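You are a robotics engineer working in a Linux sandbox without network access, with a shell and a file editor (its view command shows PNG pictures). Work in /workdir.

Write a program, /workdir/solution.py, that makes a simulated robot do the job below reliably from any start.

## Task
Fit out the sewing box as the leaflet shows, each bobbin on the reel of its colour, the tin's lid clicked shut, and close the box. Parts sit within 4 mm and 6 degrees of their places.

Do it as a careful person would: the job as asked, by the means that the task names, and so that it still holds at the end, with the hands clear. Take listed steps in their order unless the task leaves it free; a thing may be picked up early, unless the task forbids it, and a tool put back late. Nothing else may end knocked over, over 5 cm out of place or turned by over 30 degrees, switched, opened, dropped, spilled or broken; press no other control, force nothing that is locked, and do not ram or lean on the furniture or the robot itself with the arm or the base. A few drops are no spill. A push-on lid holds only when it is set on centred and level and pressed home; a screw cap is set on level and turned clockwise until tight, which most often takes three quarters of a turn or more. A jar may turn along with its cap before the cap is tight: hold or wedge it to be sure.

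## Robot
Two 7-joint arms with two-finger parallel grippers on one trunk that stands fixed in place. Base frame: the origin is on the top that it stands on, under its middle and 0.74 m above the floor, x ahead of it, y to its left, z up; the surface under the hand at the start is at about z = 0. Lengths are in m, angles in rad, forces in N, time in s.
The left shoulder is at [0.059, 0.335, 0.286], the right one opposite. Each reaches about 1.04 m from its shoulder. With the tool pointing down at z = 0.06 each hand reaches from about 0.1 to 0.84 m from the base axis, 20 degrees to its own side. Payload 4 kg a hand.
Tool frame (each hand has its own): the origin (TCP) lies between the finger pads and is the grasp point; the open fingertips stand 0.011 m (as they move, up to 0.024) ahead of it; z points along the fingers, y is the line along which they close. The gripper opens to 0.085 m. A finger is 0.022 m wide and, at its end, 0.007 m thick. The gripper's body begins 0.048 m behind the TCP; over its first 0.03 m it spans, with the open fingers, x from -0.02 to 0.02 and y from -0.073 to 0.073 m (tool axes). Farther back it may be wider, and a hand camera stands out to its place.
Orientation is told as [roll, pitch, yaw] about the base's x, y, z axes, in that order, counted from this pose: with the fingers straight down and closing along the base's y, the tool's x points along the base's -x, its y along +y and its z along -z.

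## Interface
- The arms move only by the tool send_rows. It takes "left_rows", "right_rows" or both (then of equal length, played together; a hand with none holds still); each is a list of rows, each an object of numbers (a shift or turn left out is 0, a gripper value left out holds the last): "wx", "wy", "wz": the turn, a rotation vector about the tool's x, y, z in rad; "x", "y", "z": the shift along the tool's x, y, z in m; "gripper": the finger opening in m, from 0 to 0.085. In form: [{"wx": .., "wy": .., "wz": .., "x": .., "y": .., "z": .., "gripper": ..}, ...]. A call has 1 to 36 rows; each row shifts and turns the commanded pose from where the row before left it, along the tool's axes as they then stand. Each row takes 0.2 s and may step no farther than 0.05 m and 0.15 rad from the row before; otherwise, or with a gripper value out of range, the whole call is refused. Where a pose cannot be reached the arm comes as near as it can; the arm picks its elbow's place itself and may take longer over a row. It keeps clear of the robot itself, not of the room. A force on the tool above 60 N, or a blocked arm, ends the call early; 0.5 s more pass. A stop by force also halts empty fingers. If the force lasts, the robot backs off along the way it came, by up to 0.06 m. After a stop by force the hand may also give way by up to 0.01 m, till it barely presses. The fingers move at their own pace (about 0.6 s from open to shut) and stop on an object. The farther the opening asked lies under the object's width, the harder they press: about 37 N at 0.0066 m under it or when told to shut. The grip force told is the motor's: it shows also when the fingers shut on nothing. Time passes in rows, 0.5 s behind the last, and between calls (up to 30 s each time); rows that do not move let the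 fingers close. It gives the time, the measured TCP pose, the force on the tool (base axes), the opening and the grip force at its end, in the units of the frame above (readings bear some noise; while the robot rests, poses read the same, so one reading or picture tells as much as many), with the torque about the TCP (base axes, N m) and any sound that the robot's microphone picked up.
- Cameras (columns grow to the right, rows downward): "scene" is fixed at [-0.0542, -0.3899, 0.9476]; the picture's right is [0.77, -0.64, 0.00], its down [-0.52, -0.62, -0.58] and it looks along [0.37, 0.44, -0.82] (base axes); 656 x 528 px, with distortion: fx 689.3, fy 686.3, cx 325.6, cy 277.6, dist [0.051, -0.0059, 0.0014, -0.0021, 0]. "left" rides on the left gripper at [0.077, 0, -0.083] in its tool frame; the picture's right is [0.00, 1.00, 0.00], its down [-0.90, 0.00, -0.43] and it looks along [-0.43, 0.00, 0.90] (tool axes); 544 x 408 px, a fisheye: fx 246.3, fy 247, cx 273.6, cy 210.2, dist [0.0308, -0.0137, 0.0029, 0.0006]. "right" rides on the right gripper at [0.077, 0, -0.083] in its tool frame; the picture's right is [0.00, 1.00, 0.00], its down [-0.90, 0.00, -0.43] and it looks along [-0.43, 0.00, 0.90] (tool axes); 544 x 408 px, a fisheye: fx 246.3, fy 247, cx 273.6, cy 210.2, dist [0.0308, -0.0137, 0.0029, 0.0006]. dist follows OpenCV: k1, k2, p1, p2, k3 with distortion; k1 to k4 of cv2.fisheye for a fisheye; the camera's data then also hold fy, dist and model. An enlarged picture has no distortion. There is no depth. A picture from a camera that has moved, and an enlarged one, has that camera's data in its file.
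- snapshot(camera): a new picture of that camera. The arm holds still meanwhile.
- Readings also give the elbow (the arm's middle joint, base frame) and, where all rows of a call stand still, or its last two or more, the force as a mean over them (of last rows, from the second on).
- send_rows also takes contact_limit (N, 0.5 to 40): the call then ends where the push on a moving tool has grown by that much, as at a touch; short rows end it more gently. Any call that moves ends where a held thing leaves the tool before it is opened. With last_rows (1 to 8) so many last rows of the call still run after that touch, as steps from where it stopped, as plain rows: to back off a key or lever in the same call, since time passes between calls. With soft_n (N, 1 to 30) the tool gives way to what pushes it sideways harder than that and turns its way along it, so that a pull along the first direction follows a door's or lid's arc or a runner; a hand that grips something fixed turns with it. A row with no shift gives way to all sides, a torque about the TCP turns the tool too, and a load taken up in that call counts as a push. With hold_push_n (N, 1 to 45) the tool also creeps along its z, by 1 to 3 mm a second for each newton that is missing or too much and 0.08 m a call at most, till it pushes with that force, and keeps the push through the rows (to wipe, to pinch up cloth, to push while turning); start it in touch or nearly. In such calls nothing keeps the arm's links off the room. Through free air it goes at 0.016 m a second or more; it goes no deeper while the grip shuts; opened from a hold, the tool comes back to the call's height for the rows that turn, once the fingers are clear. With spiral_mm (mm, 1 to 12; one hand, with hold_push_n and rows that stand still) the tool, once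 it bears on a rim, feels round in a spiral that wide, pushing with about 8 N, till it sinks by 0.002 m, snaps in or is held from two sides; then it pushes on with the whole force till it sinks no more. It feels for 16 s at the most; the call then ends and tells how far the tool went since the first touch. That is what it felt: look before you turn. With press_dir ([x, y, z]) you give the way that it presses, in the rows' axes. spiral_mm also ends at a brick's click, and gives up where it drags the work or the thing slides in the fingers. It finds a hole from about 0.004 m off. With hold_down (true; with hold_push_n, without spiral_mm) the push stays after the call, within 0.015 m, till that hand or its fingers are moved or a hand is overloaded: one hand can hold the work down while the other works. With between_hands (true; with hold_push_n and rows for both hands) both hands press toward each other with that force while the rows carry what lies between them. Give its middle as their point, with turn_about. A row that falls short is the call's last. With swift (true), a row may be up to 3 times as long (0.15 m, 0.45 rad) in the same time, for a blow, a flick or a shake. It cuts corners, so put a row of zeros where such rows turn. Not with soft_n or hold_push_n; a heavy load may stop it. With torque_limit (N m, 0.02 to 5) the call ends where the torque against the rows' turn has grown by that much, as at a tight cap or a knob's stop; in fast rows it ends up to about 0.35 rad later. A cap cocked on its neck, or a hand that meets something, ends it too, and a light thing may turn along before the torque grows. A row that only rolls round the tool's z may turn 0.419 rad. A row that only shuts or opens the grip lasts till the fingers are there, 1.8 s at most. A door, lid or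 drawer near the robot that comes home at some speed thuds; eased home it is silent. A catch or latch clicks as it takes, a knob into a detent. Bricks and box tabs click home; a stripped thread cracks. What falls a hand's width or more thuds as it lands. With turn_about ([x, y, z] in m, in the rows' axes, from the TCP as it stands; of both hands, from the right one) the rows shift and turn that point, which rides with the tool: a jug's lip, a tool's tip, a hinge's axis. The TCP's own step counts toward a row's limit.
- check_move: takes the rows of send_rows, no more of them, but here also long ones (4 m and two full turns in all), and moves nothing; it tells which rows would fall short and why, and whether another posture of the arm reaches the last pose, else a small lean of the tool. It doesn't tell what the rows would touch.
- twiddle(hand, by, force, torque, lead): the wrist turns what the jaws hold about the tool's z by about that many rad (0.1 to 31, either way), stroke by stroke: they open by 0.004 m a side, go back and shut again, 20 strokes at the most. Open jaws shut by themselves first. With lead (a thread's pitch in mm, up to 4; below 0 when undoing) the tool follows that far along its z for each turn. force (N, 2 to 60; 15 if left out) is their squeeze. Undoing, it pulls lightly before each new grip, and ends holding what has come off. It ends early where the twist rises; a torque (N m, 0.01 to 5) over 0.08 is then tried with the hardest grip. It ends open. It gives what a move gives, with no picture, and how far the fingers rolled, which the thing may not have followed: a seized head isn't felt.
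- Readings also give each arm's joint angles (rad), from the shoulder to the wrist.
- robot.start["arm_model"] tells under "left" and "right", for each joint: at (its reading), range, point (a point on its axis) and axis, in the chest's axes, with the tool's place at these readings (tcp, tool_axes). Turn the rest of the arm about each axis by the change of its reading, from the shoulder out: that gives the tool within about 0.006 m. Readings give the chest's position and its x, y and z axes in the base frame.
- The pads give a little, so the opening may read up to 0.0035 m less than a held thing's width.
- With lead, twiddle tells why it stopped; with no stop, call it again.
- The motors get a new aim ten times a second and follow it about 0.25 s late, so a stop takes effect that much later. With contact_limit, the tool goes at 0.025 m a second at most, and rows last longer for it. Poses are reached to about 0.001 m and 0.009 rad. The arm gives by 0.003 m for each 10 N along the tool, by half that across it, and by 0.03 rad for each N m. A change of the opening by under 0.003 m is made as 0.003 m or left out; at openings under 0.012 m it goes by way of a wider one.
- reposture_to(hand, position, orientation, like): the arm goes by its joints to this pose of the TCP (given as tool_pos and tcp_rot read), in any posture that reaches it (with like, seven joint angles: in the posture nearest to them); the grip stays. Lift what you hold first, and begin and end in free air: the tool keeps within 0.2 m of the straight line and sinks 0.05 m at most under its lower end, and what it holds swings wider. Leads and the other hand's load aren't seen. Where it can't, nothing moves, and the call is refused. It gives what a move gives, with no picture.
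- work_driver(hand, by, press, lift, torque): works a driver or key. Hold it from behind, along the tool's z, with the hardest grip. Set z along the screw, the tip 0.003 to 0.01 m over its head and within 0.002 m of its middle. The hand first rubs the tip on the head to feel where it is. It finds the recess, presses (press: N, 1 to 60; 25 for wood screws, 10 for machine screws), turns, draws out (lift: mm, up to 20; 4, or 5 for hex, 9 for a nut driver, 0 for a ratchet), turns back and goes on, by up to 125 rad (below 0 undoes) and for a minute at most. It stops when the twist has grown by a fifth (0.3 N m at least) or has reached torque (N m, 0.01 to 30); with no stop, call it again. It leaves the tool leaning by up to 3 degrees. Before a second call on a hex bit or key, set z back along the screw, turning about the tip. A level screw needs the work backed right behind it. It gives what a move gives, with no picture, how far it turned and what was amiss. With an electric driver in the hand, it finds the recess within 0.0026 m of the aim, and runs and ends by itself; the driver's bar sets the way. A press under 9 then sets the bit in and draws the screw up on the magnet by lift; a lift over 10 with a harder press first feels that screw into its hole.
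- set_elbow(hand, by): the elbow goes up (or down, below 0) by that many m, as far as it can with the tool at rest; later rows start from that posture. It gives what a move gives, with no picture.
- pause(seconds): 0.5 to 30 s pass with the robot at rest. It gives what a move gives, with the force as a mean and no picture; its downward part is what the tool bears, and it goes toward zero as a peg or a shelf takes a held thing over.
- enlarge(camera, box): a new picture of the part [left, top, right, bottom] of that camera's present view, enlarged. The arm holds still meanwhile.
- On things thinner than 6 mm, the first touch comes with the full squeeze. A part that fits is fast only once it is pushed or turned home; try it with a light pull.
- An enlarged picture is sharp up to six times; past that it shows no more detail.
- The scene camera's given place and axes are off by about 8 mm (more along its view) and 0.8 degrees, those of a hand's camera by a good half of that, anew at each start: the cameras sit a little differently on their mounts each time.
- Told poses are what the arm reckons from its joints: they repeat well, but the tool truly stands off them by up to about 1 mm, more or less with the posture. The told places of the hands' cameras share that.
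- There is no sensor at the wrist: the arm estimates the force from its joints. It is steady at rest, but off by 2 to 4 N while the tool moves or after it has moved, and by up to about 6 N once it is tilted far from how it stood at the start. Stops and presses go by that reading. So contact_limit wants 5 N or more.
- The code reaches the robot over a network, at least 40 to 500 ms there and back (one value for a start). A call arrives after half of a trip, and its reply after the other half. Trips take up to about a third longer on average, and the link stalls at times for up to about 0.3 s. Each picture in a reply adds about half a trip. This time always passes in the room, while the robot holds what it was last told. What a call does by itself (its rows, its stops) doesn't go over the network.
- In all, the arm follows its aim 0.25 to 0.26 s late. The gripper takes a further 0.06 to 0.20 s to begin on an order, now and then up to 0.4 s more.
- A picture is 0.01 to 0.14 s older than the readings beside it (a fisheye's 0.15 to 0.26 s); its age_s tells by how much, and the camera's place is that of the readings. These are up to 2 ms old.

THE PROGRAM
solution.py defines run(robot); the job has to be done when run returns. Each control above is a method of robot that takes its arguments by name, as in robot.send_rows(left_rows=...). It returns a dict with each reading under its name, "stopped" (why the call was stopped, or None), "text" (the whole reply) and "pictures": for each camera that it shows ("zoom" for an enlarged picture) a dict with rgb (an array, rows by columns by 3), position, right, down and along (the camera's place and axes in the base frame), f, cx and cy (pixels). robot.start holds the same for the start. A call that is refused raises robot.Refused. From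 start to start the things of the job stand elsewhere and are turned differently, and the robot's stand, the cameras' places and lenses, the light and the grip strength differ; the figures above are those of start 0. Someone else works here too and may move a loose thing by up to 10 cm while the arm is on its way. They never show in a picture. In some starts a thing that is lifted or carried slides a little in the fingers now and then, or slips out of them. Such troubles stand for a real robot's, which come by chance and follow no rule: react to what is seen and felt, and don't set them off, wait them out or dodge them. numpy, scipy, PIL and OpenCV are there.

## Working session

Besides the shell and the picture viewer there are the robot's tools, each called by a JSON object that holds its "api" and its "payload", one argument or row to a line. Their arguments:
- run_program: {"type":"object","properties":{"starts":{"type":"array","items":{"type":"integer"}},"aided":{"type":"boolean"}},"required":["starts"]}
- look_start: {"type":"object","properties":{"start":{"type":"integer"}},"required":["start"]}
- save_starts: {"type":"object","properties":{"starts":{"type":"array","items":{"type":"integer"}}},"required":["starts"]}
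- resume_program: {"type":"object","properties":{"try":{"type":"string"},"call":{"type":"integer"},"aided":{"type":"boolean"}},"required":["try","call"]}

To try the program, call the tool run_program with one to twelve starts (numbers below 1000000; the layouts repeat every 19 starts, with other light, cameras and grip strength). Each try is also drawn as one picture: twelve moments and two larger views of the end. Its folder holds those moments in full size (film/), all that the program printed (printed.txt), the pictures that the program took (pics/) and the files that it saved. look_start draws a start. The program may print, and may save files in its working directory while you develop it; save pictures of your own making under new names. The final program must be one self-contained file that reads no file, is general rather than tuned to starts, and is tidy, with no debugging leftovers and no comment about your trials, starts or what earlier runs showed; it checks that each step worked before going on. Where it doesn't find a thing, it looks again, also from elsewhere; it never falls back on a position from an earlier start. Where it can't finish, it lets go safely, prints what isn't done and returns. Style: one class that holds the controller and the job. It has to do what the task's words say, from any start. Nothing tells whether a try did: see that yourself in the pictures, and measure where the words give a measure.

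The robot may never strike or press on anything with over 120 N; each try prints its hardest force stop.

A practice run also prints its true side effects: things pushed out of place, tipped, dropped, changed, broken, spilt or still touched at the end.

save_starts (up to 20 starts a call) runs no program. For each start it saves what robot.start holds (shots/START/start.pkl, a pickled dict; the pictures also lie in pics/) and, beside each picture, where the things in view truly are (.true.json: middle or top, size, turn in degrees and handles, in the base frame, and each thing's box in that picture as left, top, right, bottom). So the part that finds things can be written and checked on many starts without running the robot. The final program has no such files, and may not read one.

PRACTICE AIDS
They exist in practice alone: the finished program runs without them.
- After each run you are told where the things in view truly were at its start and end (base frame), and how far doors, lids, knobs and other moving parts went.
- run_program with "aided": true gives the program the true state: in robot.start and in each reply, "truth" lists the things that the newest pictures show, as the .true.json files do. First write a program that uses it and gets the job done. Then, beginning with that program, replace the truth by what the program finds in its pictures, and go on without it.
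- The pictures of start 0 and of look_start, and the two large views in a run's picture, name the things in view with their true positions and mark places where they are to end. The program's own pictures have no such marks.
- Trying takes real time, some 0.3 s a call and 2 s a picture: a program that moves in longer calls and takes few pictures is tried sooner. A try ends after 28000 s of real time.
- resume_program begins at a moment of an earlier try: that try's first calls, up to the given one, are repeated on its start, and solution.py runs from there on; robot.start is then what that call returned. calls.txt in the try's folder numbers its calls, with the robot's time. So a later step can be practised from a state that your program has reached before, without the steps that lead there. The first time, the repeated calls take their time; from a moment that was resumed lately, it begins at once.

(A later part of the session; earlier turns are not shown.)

```bash
cd /workdir && cat parts/0_head.py parts/1_shapes.py
```

```text
"""Fits out the sewing box as its leaflet shows and closes it.

The hand cameras are calibrated on the box, every part is found by fitting its
known outline to pictures, and each is carried to its place and checked there.
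Tables are in millimetres; all else is in metres and radians.
"""
from copy import copy
from itertools import combinations, islice, product
from types import SimpleNamespace as Record

import cv2
import numpy as np
from numpy.linalg import inv, norm
from scipy import ndimage
from scipy.spatial import ConvexHull, cKDTree
from scipy.spatial.transform import Rotation

MM = 0.001
SIDE = {"left": 1, "right": -1}
OTHER = {"left": "right", "right": "left"}
DOWN = np.diag([-1.0, 1.0, -1.0, 1.0])
ROW = ("x", "y", "z", "wx", "wy", "wz")
UP = np.array([0, 0, 1.0, 0, 0, 0])
STILL = {"x": 0.0}
ROUGH = np.array([0.0008] * 3 + [0.006] * 3)  # how closely an arm meets its aim
SLIDING = (0.002, 0.002, 0, 0, 0, 0.02)  # how far a thing that stands on something may be off its known pose
LOOSE = (0.002, 0.002, 0.002, 0.03, 0.03, 0.03)  # the same for a thing that may lean
UPRIGHT = 0.12  # a thing that leans less counts as standing
ROUNDS = 14  # how many steps a part may take to get to its place
HIGH = 0.35
HOVER = 0.08  # how far a hand stands back from a thing to look at it
LIFT = 0.09
SPARE, RELEASE = 0.012, 0.008  # how much wider than a thing the fingers open to take it and to leave it
PARK = {"left": (0.35, 0.52, HIGH, 0, 0, 1.2), "right": (0.30, -0.55, HIGH, 0, 0, -1.3)}
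READY = {"left": (0.42, 0.28, 0.38, 0, 0, 0.8), "right": (0.42, -0.28, 0.38, 0, 0, -0.8)}
STATIONS = {  # x, y and yaw of the tool, from where the hand's camera overlooks the table
    "left": ((0.45, 0.50, 0.8), (0.33, 0.56, 2.2), (0.28, 0.25, 3.3), (0.42, 0.35, 1.57), (0.45, 0.22, 0.1),
             (0.25, 0.10, 0.0)),
    "right": ((0.48, -0.20, -0.1), (0.48, 0.10, 0.0), (0.40, 0.15, -1.57), (0.27, 0.08, -3.0), (0.25, -0.22, -3.3),
              (0.48, -0.10, -1.7), (0.25, -0.08, 0.0))}


def frame(x=0.0, y=0.0, z=0.0, roll=0.0, pitch=0.0, yaw=0.0):
    """The rigid motion with this shift and these turns about x, y and z."""
    motion = np.eye(4)
    (cr, cp, cy), (sr, sp, sy) = np.cos([roll, pitch, yaw]), np.sin([roll, pitch, yaw])
    motion[:3] = [[cy * cp, cy * sp * sr - sy * cr, cy * sp * cr + sy * sr, x],
                  [sy * cp, sy * sp * sr + cy * cr, sy * sp * cr - cy * sr, y],
                  [-sp, cp * sr, cp * cr, z]]
    return motion


def moved(motion, points):
    return points @ motion[:3, :3].T + motion[:3, 3]


def heading(motion):
    return np.arctan2(motion[1, 0], motion[0, 0])


def tool_at(pose):
    """The tool's frame for a pose of a hand."""
    return frame(*pose) @ DOWN


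def pose_of(tool, near):
    """The pose of a hand that has this tool frame, with the yaw that is nearest to near."""
    roll, pitch, yaw = Rotation.from_matrix((tool @ DOWN)[:3, :3]).as_euler("xyz")
    return np.array([*tool[:3, 3], roll, pitch, near + (yaw - near + np.pi) % (2 * np.pi) - np.pi])


def backed(pose, length):
    """The pose after drawing back along the fingers."""
    return pose - length * np.r_[tool_at(pose)[:3, 2], 0, 0, 0]


def steps(way, length, angle):
    """The poses of a way, filled in so that no step is longer or turns more than this."""
    poses = [np.array(way[0], float)]
    for goal in way[1:]:
        change = goal - poses[-1]
        count = int(max(norm(change[:3]) / length, abs(change[3:]).sum() / angle)) + 1
        poses += list(np.linspace(poses[-1], goal, count + 1)[1:])
    return poses


def arm(hand, tool):
    """The wrist's bearing and distance from the shoulder, and its bend when the elbow is up."""
    x, y, z = tool[:3, 3] - 0.3095 * tool[:3, 2] - [0.06, SIDE[hand] * 0.33, 0.286]
    bearing, span = np.arctan2(y, x), norm([x, y, z])
    dip = np.arccos(np.clip((span ** 2 + 0.3143 ** 2 - 0.4208 ** 2) / (2 * 0.3143 * span), -1, 1)) - np.arcsin(z / span)
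    return bearing, span, np.arccos(frame(pitch=dip, yaw=bearing)[:3, 0] @ tool[:3, 2])


def middle_yaw(hand, tool):
    """The yaw at which the arm's last joint stands in the middle of its range."""
    return arm(hand, tool)[0] + SIDE[hand] * np.pi


def strain(hand, pose):
    """How near a pose is to the arm's limits: 0 where it is easy, over 1 where it is out of reach."""
    bearing, span, bend = arm(hand, tool_at(pose))
    mast = np.array([-0.07, -SIDE[hand] * 0.33])
    along = np.array([np.cos(bearing), np.sin(bearing)])
    apart = norm(mast - along * np.clip(mast @ along, 0, span))
    return max(0, (0.32 - span) / 0.068, (span - 0.64) / 0.08, (bend - 1.7) / 0.3, (0.17 - apart) / 0.07,
               (abs(pose[5] - bearing - SIDE[hand] * np.pi) - 2.2) / 0.8)


def line(start, end, step=5.0):
    """Points along a straight edge, each followed by its direction."""
    start, end = np.array(start, float), np.array(end, float)
    length = norm(end - start)
    count = max(2, round(length / step))
    along = (np.arange(count)[:, None] + 0.5) / count
    return np.hstack([(start + along * (end - start)) * MM, np.tile((end - start) / length, (count, 1))])


def loop(corners, step=5.0):
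    return np.vstack([line(a, b, step) for a, b in zip(corners, corners[1:] + corners[:1])])


def rectangle(half_x, half_y, z, step=5.0):
    return loop([(-half_x, -half_y, z), (half_x, -half_y, z), (half_x, half_y, z), (-half_x, half_y, z)], step)


def circle(radius, z, x=0.0, y=0.0):
    turn = np.linspace(0, 2 * np.pi, int(16 + 1.5 * radius), endpoint=False)
    cos, sin = np.cos(turn), np.sin(turn)
    return np.stack([(x + radius * cos) * MM, (y + radius * sin) * MM, z * MM + 0 * turn, -sin, cos, 0 * turn], 1)


def block(x0, x1, y0, y1, z0, z1):
    """A solid: middle, half sizes, and a radius that rounds it to an upright cylinder."""
    return [(x0 + x1) / 2, (y0 + y1) / 2, (z0 + z1) / 2, abs(x1 - x0) / 2, abs(y1 - y0) / 2, abs(z1 - z0) / 2, 1e4]


def drum(radius, z0, z1, x=0.0, y=0.0):
    return [x, y, (z0 + z1) / 2, radius, radius, (z1 - z0) / 2, radius]


def walls(half_x, half_y, thickness, z0, z1):
    """Four blocks around an open rectangle."""
    out_x, out_y = half_x + thickness, half_y + thickness
    return [solid for s in (-1, 1) for solid in (block(s * half_x, s * out_x, -out_y, out_y, z0, z1),
                                                 block(-out_x, out_x, s * half_y, s * out_y, z0, z1))]


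def shape(solids, edges=(), flanks=(), dome=None):
    """The outlines of upright cones' flanks (x, y, r0, z0, r1, z1) and of a dome (r, z0, z1) depend on the eye."""
    solids = np.array(solids, float) * MM
    points = surface(solids)
    middle = (points.min(0) + points.max(0)) / 2
    return Record(solids=solids, surface=points, hull=points[ConvexHull(points).vertices], middle=middle,
                  radius=norm(points - middle, axis=1).max(), edges=np.vstack([np.zeros((0, 6)), *edges]),
                  flanks=flanks, dome=dome, aspects=None)


def turned(profile, rings, dome=None):
    """A round shape from its profile (radius, height) and the circles that show on it."""
    steps = [(a, b) for a, b in zip(profile, profile[1:]) if b[1] > a[1]]
    return shape([drum(min(a[0], b[0]), a[1], b[1]) for a, b in steps], [circle(*ring) for ring in rings],
                 [(0, 0, *a, *b) for a, b in steps if not dome or a[1] < dome[1]], dome)


def meeting(solids, starts, ways):
    """After what share of its way each ray first meets a solid; infinite where it meets none."""
    start, way = starts[..., None, :] - solids[:, :3], ways[..., None, :] + 1e-9
    half = solids[:, 3:6] - [0.15 * MM, 0.15 * MM, 0.02 * MM]
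    a, b = (-half - start) / way, (half - start) / way
    speed = (way[..., :2] ** 2).sum(-1)
    middle = -(start[..., :2] * way[..., :2]).sum(-1) / speed
    chord = middle ** 2 - ((start[..., :2] ** 2).sum(-1) - (solids[:, 6] - 0.15 * MM) ** 2) / speed
    chord = np.sqrt(np.maximum(chord, 0))
    enter = np.maximum(np.maximum(np.minimum(a, b).max(-1), middle - chord), 0)
    leave = np.minimum(np.maximum(a, b).min(-1), middle + chord)
    return np.where(leave > enter + 1e-4, enter, np.inf).min(-1)


def hidden(solids, points, eye):
    """Which points the solids hide from the eye."""
    return meeting(solids, points, eye - points) < 1


def distance(solids, points):
    """How far each point is from the nearest solid; below zero inside."""
    offset = points[:, None] - solids[:, :3]
    beyond = np.abs(offset) - solids[:, 3:6]
    flat = np.maximum(norm(np.maximum(beyond[..., :2], 0), axis=2) + np.minimum(beyond[..., :2].max(2), 0),
                      norm(offset[..., :2], axis=2) - solids[:, 6])
    up = beyond[..., 2]
    return (np.hypot(np.maximum(flat, 0), np.maximum(up, 0)) + np.minimum(np.maximum(flat, up), 0)).min(1)


def outline(form, eye):
    """The shape's edges together with the outlines of its round faces as seen from the eye."""
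    edges = [form.edges]
    for x, y, r0, z0, r1, z1 in form.flanks:
        ex, ey, ez = eye / MM - [x, y, 0]
        lean = (r0 + (r1 - r0) / (z1 - z0) * (ez - z0)) / np.hypot(ex, ey)
        for side in (-1, 1) if abs(lean) < 0.9 and z1 - z0 > 2 else ():
            turn = np.arctan2(ey, ex) + side * np.arccos(lean)
            cos, sin = np.cos(turn), np.sin(turn)
            edges.append(line((x + r0 * cos, y + r0 * sin, z0), (x + r1 * cos, y + r1 * sin, z1), 3.0))
    if form.dome:
        radius, z0, z1 = form.dome
        scale = np.array([1, 1, (z1 - z0) / radius])
        sight = (eye - [0, 0, z0 * MM]) / scale
        ring = circle(radius, radius ** 2 * MM / norm(sight)).reshape(-1, 2, 3)
        ring = (ring @ np.vstack([np.linalg.svd(sight[None])[2][1:], sight / norm(sight)]) * scale).reshape(-1, 6)
        edges.append(ring[ring[:, 2] > -0.1 * MM * radius] + z0 * MM * UP)
    return np.vstack(edges)


def surface(solids):
    """Points that cover the solids' tops and sides."""
    points = []
    for x, y, z, half_x, half_y, half_z, radius in solids:
        u, v = (a.ravel() for a in np.meshgrid(*(np.linspace(-h, h, int(h / 0.003) + 2) for h in (half_x, half_y))))
        scale = np.minimum(1, radius / (np.hypot(u, v) + 1e-9))
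        rim = (abs(u) == half_x) | (abs(v) == half_y)
        for depth in np.linspace(0, 2 * half_z, int(half_z / 0.007) + 2):
            points.append(np.stack([x + u * scale, y + v * scale, z + half_z - depth + 0 * u], 1)[rim | (depth == 0)])
    return np.vstack(points)


def spiral(count):
    """Evenly spread shares from 0 to 1, each with a bearing as a complex number."""
    return (np.arange(count) + 0.5) / count, np.exp(2.39996j * np.arange(count))


def aspects(form):
    """How a shape looks from many directions: points on its edges and on its faces, and how large it shows."""
    if form.aspects is None:
        share, bearing = spiral(200)
        flat = bearing * np.sqrt(1 - (2 * share - 1) ** 2)
        sights, edges, faces, areas = np.stack([flat.real, flat.imag, 2 * share - 1], 1), [], [], []
        share, bearing = spiral(1500)
        flat = form.radius * np.sqrt(share) * bearing
        for sight in sights:
            eye = form.middle + max(0.25, 3 * form.radius) * sight
            seen = outline(form, eye)
            seen = seen[~hidden(form.solids, seen[:, :3], eye)]
            edges.append(seen[np.linspace(0, len(seen) - 1, 48).astype(int)])
            ways = form.middle - eye + np.stack([flat.real, flat.imag], 1) @ np.linalg.svd(sight[None])[2][1:]
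            reach = meeting(form.solids, eye, ways)
            hits = eye + ways[reach < np.inf] * reach[reach < np.inf, None]
            faces.append(hits[np.linspace(0, len(hits) - 1, 32).astype(int)])
            areas.append(len(hits))
        edges = np.float32(edges)
        form.aspects = Record(sights=np.float32(sights), points=np.hstack([edges[..., :3], np.float32(faces)]),
                              along=edges[..., 3:], areas=areas / np.mean(areas))
    return form.aspects


def lean(pose):
    """The angle between a thing's axis and the vertical."""
    return np.arccos(np.clip(pose[2, 2], -1, 1))


def lowest(solids, place):
    """The height of the solids' lowest corner."""
    return (moved(place, solids[:, :3])[:, 2] - solids[:, 3:6] @ abs(place[2, :3])).min()


def grounded(form, pose):
    """The pose moved up or down till the shape touches the table."""
    return frame(z=-moved(pose, form.hull)[:, 2].min()) @ pose


def gripper(opening):
    """The solids of fingers, body, wrist and camera in the tool's frame; the camera comes last."""
    half, tip = opening / 2 / MM, fingertip(opening) / MM
    fingers = [solid for s in (-1, 1) for solid in (
        block(-11, 11, s * half, s * (half + 7.5), tip - 37.5, tip),
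        block(-11, 11, s * half, s * (half + 15), tip - 37.5, tip - 24),
        block(-19, 19, s * 0.8 * half, s * (half + 30), -48, tip - 34),
        block(-19, 19, s * 20, s * max(half + 30, 56), -48, -30))]
    return MM * np.array(fingers + [block(-20, 20, -73, 73, -80, -48), drum(46, -360, -78),
                                    block(40, 80, -47, 47, -180, -130), block(40, 104, -16, 16, -122, -74)])


def fingertip(opening):
    """How far the fingertips stand ahead of the tool's point."""
    return np.sqrt(0.0575 ** 2 - (opening / 2 - 0.005) ** 2) - 0.0332


PEGS = (90, 45, 0, -45, -90)
GUIDES = ([block(8 + s * 2.9, 8 + s * 8, t * 114.2, t * 120, 8, 32) for s in (-1, 1) for t in (-1, 1)]
          + [block(-80, -74.2, t * 40 + s * 2.9, t * 40 + s * 8, 8, 32) for s in (-1, 1) for t in (-1, 1)])
BOX = shape(
    [block(-88, 88, -128, 128, 0, 8.3), *walls(80, 120, 11, 1.7, 22), *walls(80, 120, 5.2, 8, 32),
     *walls(80, 120, 2.2, 8, 36), *GUIDES, drum(13.5, 8, 18, -20), drum(6, 8, 20, -56)],
    [rectangle(*size, 8) for size in ((91, 131, 1.7), (91, 131, 22), (85.2, 125.2, 22), (85.2, 125.2, 32),
                                      (82.2, 122.2, 36), (80, 120, 36), (80, 120, 8.3))]
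    + [circle(13.5, 20, -20), circle(9.3, 18, -20), circle(3.4, 23, -56)],
    [(-20, 0, 13.5, 8.3, 13.5, 20), (-56, 0, 6, 8.3, 6, 19)])
LID = shape(
    [block(-91, 91, -131, 131, 0, 63), block(-78, 78, -119, 119, 63, 67), block(-8, 8, -50, 50, 87, 100.5)],
    [rectangle(91, 131, 0), rectangle(91, 131, 63), rectangle(78, 119, 67), rectangle(8, 50.5, 100.5, 3)]
    + [line((x, y, 0), (x, y, 63)) for x in (-91, 91) for y in (-131, 131)])
LONG_DIVIDER = shape(
    [block(-2.5, 2.5, -119.5, 119.5, 0, 20), block(-2.5, 2.5, -37, 37, 0, 40),
     block(-2.5, 2.5, 43, 119.5, 0, 40), block(-2.5, 2.5, -119.5, -43, 0, 40)],
    [loop([(x, y, z) for y, z in ((-119.5, 0), (-119.5, 40), (-43, 40), (-43, 20), (-37, 20), (-37, 40), (37, 40),
                                  (37, 20), (43, 20), (43, 40), (119.5, 40), (119.5, 0))], 4) for x in (-2.5, 2.5)]
    + [line((-2, y, z), (2, y, z), 1) for y, z in product((-119.5, -43, -37, 37, 43, 119.5), (40,))])
SHORT_DIVIDER = shape(
    [block(-2.5, 2.5, -49, 49, 21, 40), block(-2.5, 2.5, -49, 35.3, 0, 40), block(-2.5, 2.5, 41.1, 49, 0, 40)],
    [loop([(x, y, z) for y, z in ((-49, 0), (-49, 40), (49, 40), (49, 0), (41.1, 0), (41.1, 21), (35.3, 21),
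                                  (35.3, 0))], 3) for x in (-2.5, 2.5)]
    + [line((-2, y, z), (2, y, z), 1) for y, z in product((-49, 49), (0, 40))])
LONG_NOTCHES, SHORT_NOTCH = (
    shape(divider.solids / MM, [line((x, y, z), (x, y, z + 20), 1) for x, y in product((-2.5, 2.5), sides)])
    for divider, sides, z in ((LONG_DIVIDER, (-43, -37, 37, 43), 20), (SHORT_DIVIDER, (35.3, 41.1), 0)))
RACK = shape([block(-17, 17, -33, 33, -6, 16)])
RAIL = shape(
    [block(-28, 28, -118.5, 118.5, 0, 6.4), *(drum(2.75, 6, 67.5, 0, y) for y in PEGS)],
    [rectangle(28, 118.5, 0), rectangle(28, 118.5, 6.4)],
    [(0, y, *flank) for y in PEGS for flank in ((2.75, 6.4, 2.75, 63.5), (2.75, 63.5, 1.5, 67.7))])
REEL = turned([(12.9, 0), (12.9, 3.1), (12.1, 3.1), (12.1, 40.7), (12.9, 40.7), (12.9, 43.8)],
              [(12.1, 3.1), (12.9, 40.7), *product((12.9, 10.7, 5.45), (0, 43.8))])
BOBBIN = turned([(10, 0), (10, 1.4), (9.4, 1.4), (9.4, 10.2), (10, 10.2), (10, 11.3)],
                [(10, 0.3), (9.4, 1.4), (10, 11.3), (3.15, 11.3), (3.15, 0)])
NEEDLE_CASE = turned([(8.9, 0), (8.9, 51.5), (6, 55.3), (2, 57.3)], [(8.9, 0), (8.9, 37), (8.9, 41)], (8.9, 51.5, 57.5))
THIMBLE = turned([(9.6, 0), (9.6, 2), (8.9, 4), (7.9, 17.5), (5, 21.4)], [(9.6, 0), (7.6, 0), (5.4, 21.4)], (8, 17.5, 22.5))
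CUSHION = turned([(22.5, 0), (23.2, 17), (22.5, 20), (22.2, 25), (18, 32), (11, 35.5), (3, 37)],
                 [(22.5, 0), (22.5, 19.7)], (22.5, 25, 37.5))
TIN = turned([(23.5, 0), (23.5, 21), (21.5, 21), (21.5, 27)], [(23.5, 0), (23.5, 21), (21.5, 27), (20.3, 27)])
TIN_LID = turned([(25.1, 0), (25.1, 10.5), (23.2, 13.2)], [(25.1, 0), (22.5, 0), (23.2, 13.2), (19.1, 13.2)])
SHEET = shape([block(0, 2, -210, 210, 0, 300)],
              [loop([(0, -210, 5), (0, 210, 5), (0, 210, 302), (0, -210, 302)], 10)])
TRUNK = shape([drum(52, 0, 55), block(-50, 50, -38, 38, 50, 85), block(-110, 75, -27, 27, 85, 104),
               block(-80, 15, -16, 16, 100, 900), drum(47, 0, 700, 60, 330), drum(47, 0, 700, 60, -330)])

# Colours against the bare table: log ratios of brightness, red to green and green to blue.
THREADS = {  # the thread, a reel's label, a bobbin's flange
    "red": ((-1.2, 0.9, -0.03), (-0.7, 0.76, 0.1), (0.05, 0.01, -0.09)),
    "yellow": ((-0.85, 0.18, 1.0), (-0.25, 0.15, 0.72), (0.05, -0.015, -0.015)),
    "green": ((-1.3, -0.49, 0.36), (-0.7, -0.33, 0.36), (0.05, -0.08, -0.065)),
    "blue": ((-1.3, -0.21, -0.5), (-0.55, -0.13, -0.45), (0.05, -0.06, -0.11)),
    "purple": ((-1.05, 0.31, -0.62), (-0.5, 0.27, -0.4), (0.05, -0.04, -0.125))}
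TABLE, FELT, GINGHAM, STEEL = (-0.1, 0.005, 0.01), (-0.15, -0.1, 0.01), (-0.22, -0.05, -0.09), (-0.25, 0.04, 0.055)
OAK, WALNUT, BEECH = (-0.68, 0.27, 0.28), (-0.75, 0.26, 0.19), (-0.4, 0.16, 0.22)
PINK, TEAL, CREAM = (-0.32, 0.63, -0.28), (-0.85, -0.52, -0.04), (0, 0.035, 0.09)
```

```bash
cd /workdir && cat parts/2_things.py parts/3_see.py
```

```text
def part(name, form, coats, base, place, catches, width, tips, shifts=(0,), notches=None, symmetric=True,
         plan=None, top=None, side=None):
    """A thing of the job.

    coats gives its colours, each from a height upward.
    place (x, y, z, turn) is where it belongs on its base; on the way down it may catch at some heights over that.
    It is gripped at this width, with the fingertips at one of the heights tips and one of the shifts along it.
    A thing with notches is a divider, which waits in a rack.
    A flat thing is found by its plan (colour, half sizes, height), a round one by its top and its side (colour,
    radius, height).
    """
    return Record(name=name, shape=form, coats=coats, base=base, place=frame(*np.array(place[:3]) * MM, yaw=place[3]),
                  catches=np.array(catches) * MM, width=width * MM, tips=np.array(tips) * MM,
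                  shifts=np.array(shifts) * MM, notches=notches, symmetric=symmetric, plan=plan, top=top, side=side,
                  pose=None, last=None, done=False, rounds=0, tried=[])


def leaflet():
    """The box and its parts, in the leaflet's order. The box's x points to its rear, its y to its left."""
    box = part("box", BOX, {0: FELT, 9: OAK}, None, (0, 0, 0, 0), (), 0, (), symmetric=False, plan=(FELT, 78, 118, 12))
    rail = part("peg rail", RAIL, {0: WALNUT, 7: BEECH}, box, (48.5, 0, 8.3, 0), (40, 28), 5.5, (36,),
                plan=(WALNUT, 28, 118, 6))
    tin = part("button tin", TIN, {0: TEAL}, box, (-36.7, -81, 8.3, 0), (40,), 47, (5, 9, 14),
               top=(TEAL, 2, 25), side=(TEAL, 23.5, 10))
    reels, bobbins = [], []
    for (name, (thread, label, flange)), y in zip(THREADS.items(), PEGS):
        wound = 0.45 * np.array(thread) - (0.3, 0, 0.03)
        reels.append(part(f"{name} reel", REEL, {0: label, 0.5: thread, 43.3: label}, rail, (0, y, 6.4, 0), (61.5,),
                          25.8, (18, 28), top=(label, 8, 43.8), side=(thread, 12.1, 22)))
        bobbins.append(part(f"{name} bobbin", BOBBIN, {0: flange, 1.2: wound, 10.4: flange}, rail, (0, y, 50.2, 0),
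                            (17.5,), 20.4, (2.5,), top=(flange, 6.5, 11.4), side=(wound, 9.5, 5)))
    return box, [
        part("long divider", LONG_DIVIDER, {0: BEECH}, box, (8, 0, 8.3, 0), (28, 24), 5, (20,), (0, -20, 20),
             LONG_NOTCHES, plan=(BEECH, 2.5, 119, 44)),
        *(part(f"{side} short divider", SHORT_DIVIDER, {0: BEECH}, box, (-30.2, y, 8.3, -np.pi / 2), (40, 28, 24, 19),
               5, (20,), (0, -20, 20), SHORT_NOTCH, symmetric=False, plan=(BEECH, 2.5, 49, 44))
          for side, y in (("left", 40), ("right", -40))),
        rail, *reels, *bobbins,
        part("needle case", NEEDLE_CASE, {0: WALNUT}, box, (-20, 0, 8.3, 0), (11.5,), 17.8, (24, 34),
             top=(WALNUT, 3, 56), side=((-1.05, 0.2, 0.13), 8.9, 20)),
        part("thimble", THIMBLE, {0: STEEL}, box, (-56, 0, 8.3, 0), (15,), 18, (3.5, 8, 11),
             top=((0, 0.015, 0.03), 3, 21.4), side=(STEEL, 8.5, 10)),
        part("pincushion", CUSHION, {0: OAK, 20: PINK}, box, (-36.7, 81, 8.3, 0), (40,), 45.5, (4, 9),
             top=(PINK, 9, 35), side=(OAK, 22.5, 8)),
        tin,
        part("tin lid", TIN_LID, {0: CREAM}, tin, (0, 0, 21, 0), (6,), 50.4, (2.5,),
             top=(CREAM, 10, 13.2), side=((-0.33, 0.035, 0.09), 25.1, 6)),
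        part("box lid", LID, {0: OAK, 62: GINGHAM, 68: WALNUT}, box, (0, 0, 22, 0), (14, 10), 16, (78,),
             plan=(GINGHAM, 78, 119, 67))]


class SewingBox:
    """Runs the robot and does the job. A pose of a hand is x, y, z, roll, pitch and yaw, as the robot tells it."""

    def __init__(self, robot):
        self.robot, self.state = robot, robot.start
        self.box, self.parts = leaflet()
        self.mount, self.lens = {}, {}
        if 'left' in robot.start.get('pictures', {}):  #dbg
            for hand in SIDE:
                picture = robot.start["pictures"][hand]
                self.mount[hand] = inv(self.tool(hand)) @ self.told(picture)
                self.lens[hand] = Record(f=picture["f"], centre=np.array([picture["cx"], picture["cy"]]),
                                         size=np.array(picture["rgb"].shape[1::-1]))
        self.correction = {hand: np.eye(4) for hand in SIDE}
        self.white, self.gauge = {}, []
        self.sheets = self.racks = self.clutter = np.zeros((0, 3))
        self.wall = 0.70
        self.aimed = {hand: self.pose(hand) for hand in SIDE}
        self.held, self.clicked, self.surveyed, self.overlooks = None, False, False, 0

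    def known(self, but=None):
        return [thing for thing in (self.box, *self.parts) if thing.pose is not None and thing is not but]

    # Pictures

    @staticmethod
    def told(picture):
        """The camera's pose as the robot tells it."""
        pose = frame(*picture["position"])
        pose[:3, :3] = Rotation.from_matrix(np.stack([picture[k] for k in ("right", "down", "along")], 1)).as_matrix()
        return pose

    def make_view(self, hand, picture):
        told = self.told(picture)
        return Record(hand=hand, told=told, f=picture["f"], centre=np.array([picture["cx"], picture["cy"]]),
                      image=cv2.GaussianBlur(picture["rgb"].astype(np.float32) / 255, (0, 0), 0.8),
                      tool=told @ inv(self.mount[hand]), opening=self.opening(hand))

    def enlarge(self, hand, box):
        return self.make_view(hand, self.robot.enlarge(camera=hand, box=[int(v) for v in box])["pictures"]["zoom"])

    def look(self, hand, points, margin=0.008):
        """An enlarged picture of as much of these points as the hand's camera sees."""
        lens = self.lens[hand]
        points = moved(inv(self.tool(hand) @ self.mount[hand] @ self.correction[hand]), points)
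        off_axis = norm(points[:, :2], axis=1, keepdims=True) + 1e-9
        pixels = lens.f * points[:, :2] / off_axis * np.arctan2(off_axis, points[:, 2:]) + lens.centre
        first, last = np.array([60, 4]), lens.size - [60, 40]
        spare = lens.f * margin / norm(points, axis=1).min()
        low, high = np.clip(pixels.min(0) - spare, first, last), np.clip(pixels.max(0) + spare, first, last)
        half = np.clip((high - low).max(), 150, (last - first).min()) // 2
        middle = np.clip((low + high) // 2, first + half, last - half)
        return self.enlarge(hand, [*(middle - half), *(middle + half)])

    def look_wide(self, hand):
        return [self.enlarge(hand, (left, 8, left + 260, 268)) for left in (22, 262)]

    def look_at(self, hand, thing):
        return self.look(hand, moved(thing.pose, thing.shape.surface))

    def camera(self, view):
        return view.told @ self.correction[view.hand]

    @staticmethod
    def project(view, points):
        """Pixels of points given in the camera's frame, and which of them lie in the picture."""
        pixels = view.f * points[..., :2] / np.maximum(points[..., 2:], 0.01) + view.centre
        height, width = view.image.shape[:2]
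        inside = (points[..., 2] > 0.02) & (pixels > 3).all(-1) & (pixels < [width - 4, height - 4]).all(-1)
        return pixels, inside

    def visible_edges(self, view, form, pose, others=()):
        """The edge points of a shape that neither it, the fingers nor the other things hide."""
        camera = self.camera(view)
        eye = camera[:3, 3]
        edges = outline(form, moved(inv(pose), eye))
        edges = edges[self.project(view, moved(inv(camera) @ pose, edges[:, :3]))[1]]
        fingers = gripper(view.opening)[:-1]
        for solids, place in [(form.solids, pose), (fingers, view.tool), *((o.shape.solids, o.pose) for o in others)]:
            edges = edges[~hidden(solids, moved(inv(place) @ pose, edges[:, :3]), moved(inv(place), eye))]
        return edges

    @staticmethod
    def edge_peaks(view, pixels, normals, reach):
        """Offsets and weights of the colour edges along each normal; a change of hue counts most."""
        steps = np.arange(-reach - 2, reach + 2.01, 0.5)
        samples = (pixels[:, None] + normals[:, None] * steps[:, None]).astype(np.float32)
        along = (normals[:, None, ::-1] * [-1, 1]).astype(np.float32)
        profile = sum(cv2.remap(view.image, samples + k * along, None, cv2.INTER_CUBIC,
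                                borderMode=cv2.BORDER_REPLICATE) for k in (-2, 0, 2)) / 3
        slope = np.gradient(profile, 0.5, axis=1)
        colour = ndimage.gaussian_filter1d(profile, 8, axis=1) + 0.03
        level = norm(colour, axis=2)
        shade = (slope * colour).sum(2) / level
        strength = np.sqrt(shade ** 2 + 9 * np.maximum((slope ** 2).sum(2) - shade ** 2, 0)) / level
        before, here, after = strength[:, :-2], strength[:, 1:-1], strength[:, 2:]
        peak = (here > before) & (here >= after)
        shift = np.where(peak, 0.25 * (before - after) / np.minimum(before - 2 * here + after, -1e-9), 0)
        return steps[1:-1] + shift, np.where(peak, here ** 2 / (here ** 2 + 0.03 ** 2), 0)

    def align(self, views, form, chain, spread, reaches, others=()):
        """Fits a shape's edges to pictures.

        chain(values, view) gives the shape's pose in that view's camera; the values are expected within
        spread of zero. Returns them and, for each view, the share of the edge points that found an edge.
        """
        spread = np.array(spread, float)
        values, support = np.zeros(len(spread)), np.zeros(len(views))
        for reach in reaches:
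            rows = []
            for index, view in enumerate(views):
                local = chain(values * spread, view)
                edges = self.visible_edges(view, form, self.camera(view) @ local, others)
                if len(edges) < 8:
                    continue
                points = edges[:, :3]
                pixels = self.project(view, moved(local, points))[0]
                along = self.project(view, moved(local, points + 1e-5 * edges[:, 3:]))[0] - pixels
                normals = along[:, ::-1] * [1, -1] / (norm(along, axis=1, keepdims=True) + 1e-12)
                slopes = [((self.project(view, moved(chain((values + step) * spread, view), points))[0] - pixels)
                           * normals).sum(1) / 1e-3 for step in 1e-3 * np.eye(len(spread))]
                rows.append((np.stack(slopes, 1), *self.edge_peaks(view, pixels, normals, reach),
                             np.full(len(points), index)))
            if not rows:
                break
            slopes, offsets, weights, owner = map(np.concatenate, zip(*rows))
            step = np.zeros(len(spread))
            for blur in np.geomspace(0.7 * reach, 0.9, 12):
                pull = weights * np.exp(-0.5 * ((offsets - (slopes @ step)[:, None]) / blur) ** 2)
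                total = pull.sum(1)
                trust, target = total / (total + 0.1), (pull * offsets).sum(1) / (total + 1e-12)
                step = np.linalg.solve(slopes.T @ (slopes * trust[:, None]) + np.eye(len(spread)),
                                       slopes.T @ (trust * target) - values)
            values += step
            with np.errstate(invalid="ignore"):
                support = np.bincount(owner, pull.max(1), len(views)) / np.bincount(owner, minlength=len(views))
        return values * spread, support

    def fit(self, thing, views, spread, reach, axes=None):
        """Corrects the pose of a thing, which is off by less than reach; returns how well it shows.

        spread tells how far it may shift along and turn about the room's axes, or those given.
        """
        pose = thing.pose
        axes = frame(*moved(pose, thing.shape.middle)) if axes is None else axes
        scale = max(view.f / norm(self.camera(view)[:3, 3] - pose[:3, 3]) for view in views)
        others = [other for other in self.known(but=thing) if norm(other.pose[:2, 3] - pose[:2, 3]) < 0.25]
        local = inv(axes) @ pose
        values, support = self.align(views, thing.shape,
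                                     lambda values, view: inv(self.camera(view)) @ axes @ frame(*values) @ local,
                                     spread, np.geomspace(np.clip(reach * scale, 4, 40), 3, 4), others)
        thing.pose = axes @ frame(*values) @ local
        self.dbg('fit', thing, views, others, np.round(values * 1000, 1), np.round(support, 2))  #dbg
        return np.nanmean(support) if np.isfinite(support).any() else 0.0

    def calibrate(self, hand):
        """Finds how the hand's camera sits on its mount from all its sets of pictures of the box."""
        views = [view for view in self.gauge if view.hand == hand]
        sets = sorted({view.set for view in views})

        def chain(values, view):
            x, y, yaw = values[6:].reshape(-1, 3)[sets.index(view.set)]
            return inv(view.told @ first @ frame(*values[:6])) @ view.box @ frame(x, y, yaw=yaw)

        first = self.correction[hand]
        spread = [0.005] * 3 + [0.01] * 3 + [0.003, 0.003, 0.02] * len(sets)
        values, support = self.align(views, BOX, chain, spread, (14, 8, 4, 3, 2))
        self.correction[hand] = first @ frame(*values[:6])
        self.dbg('calibrate', hand, np.round(values * 1000, 1), np.round(support, 2))  #dbg
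        if not np.nanmedian(support) > 0.5:
            raise RuntimeError(f"the {hand} camera's pictures of the box disagree")
```

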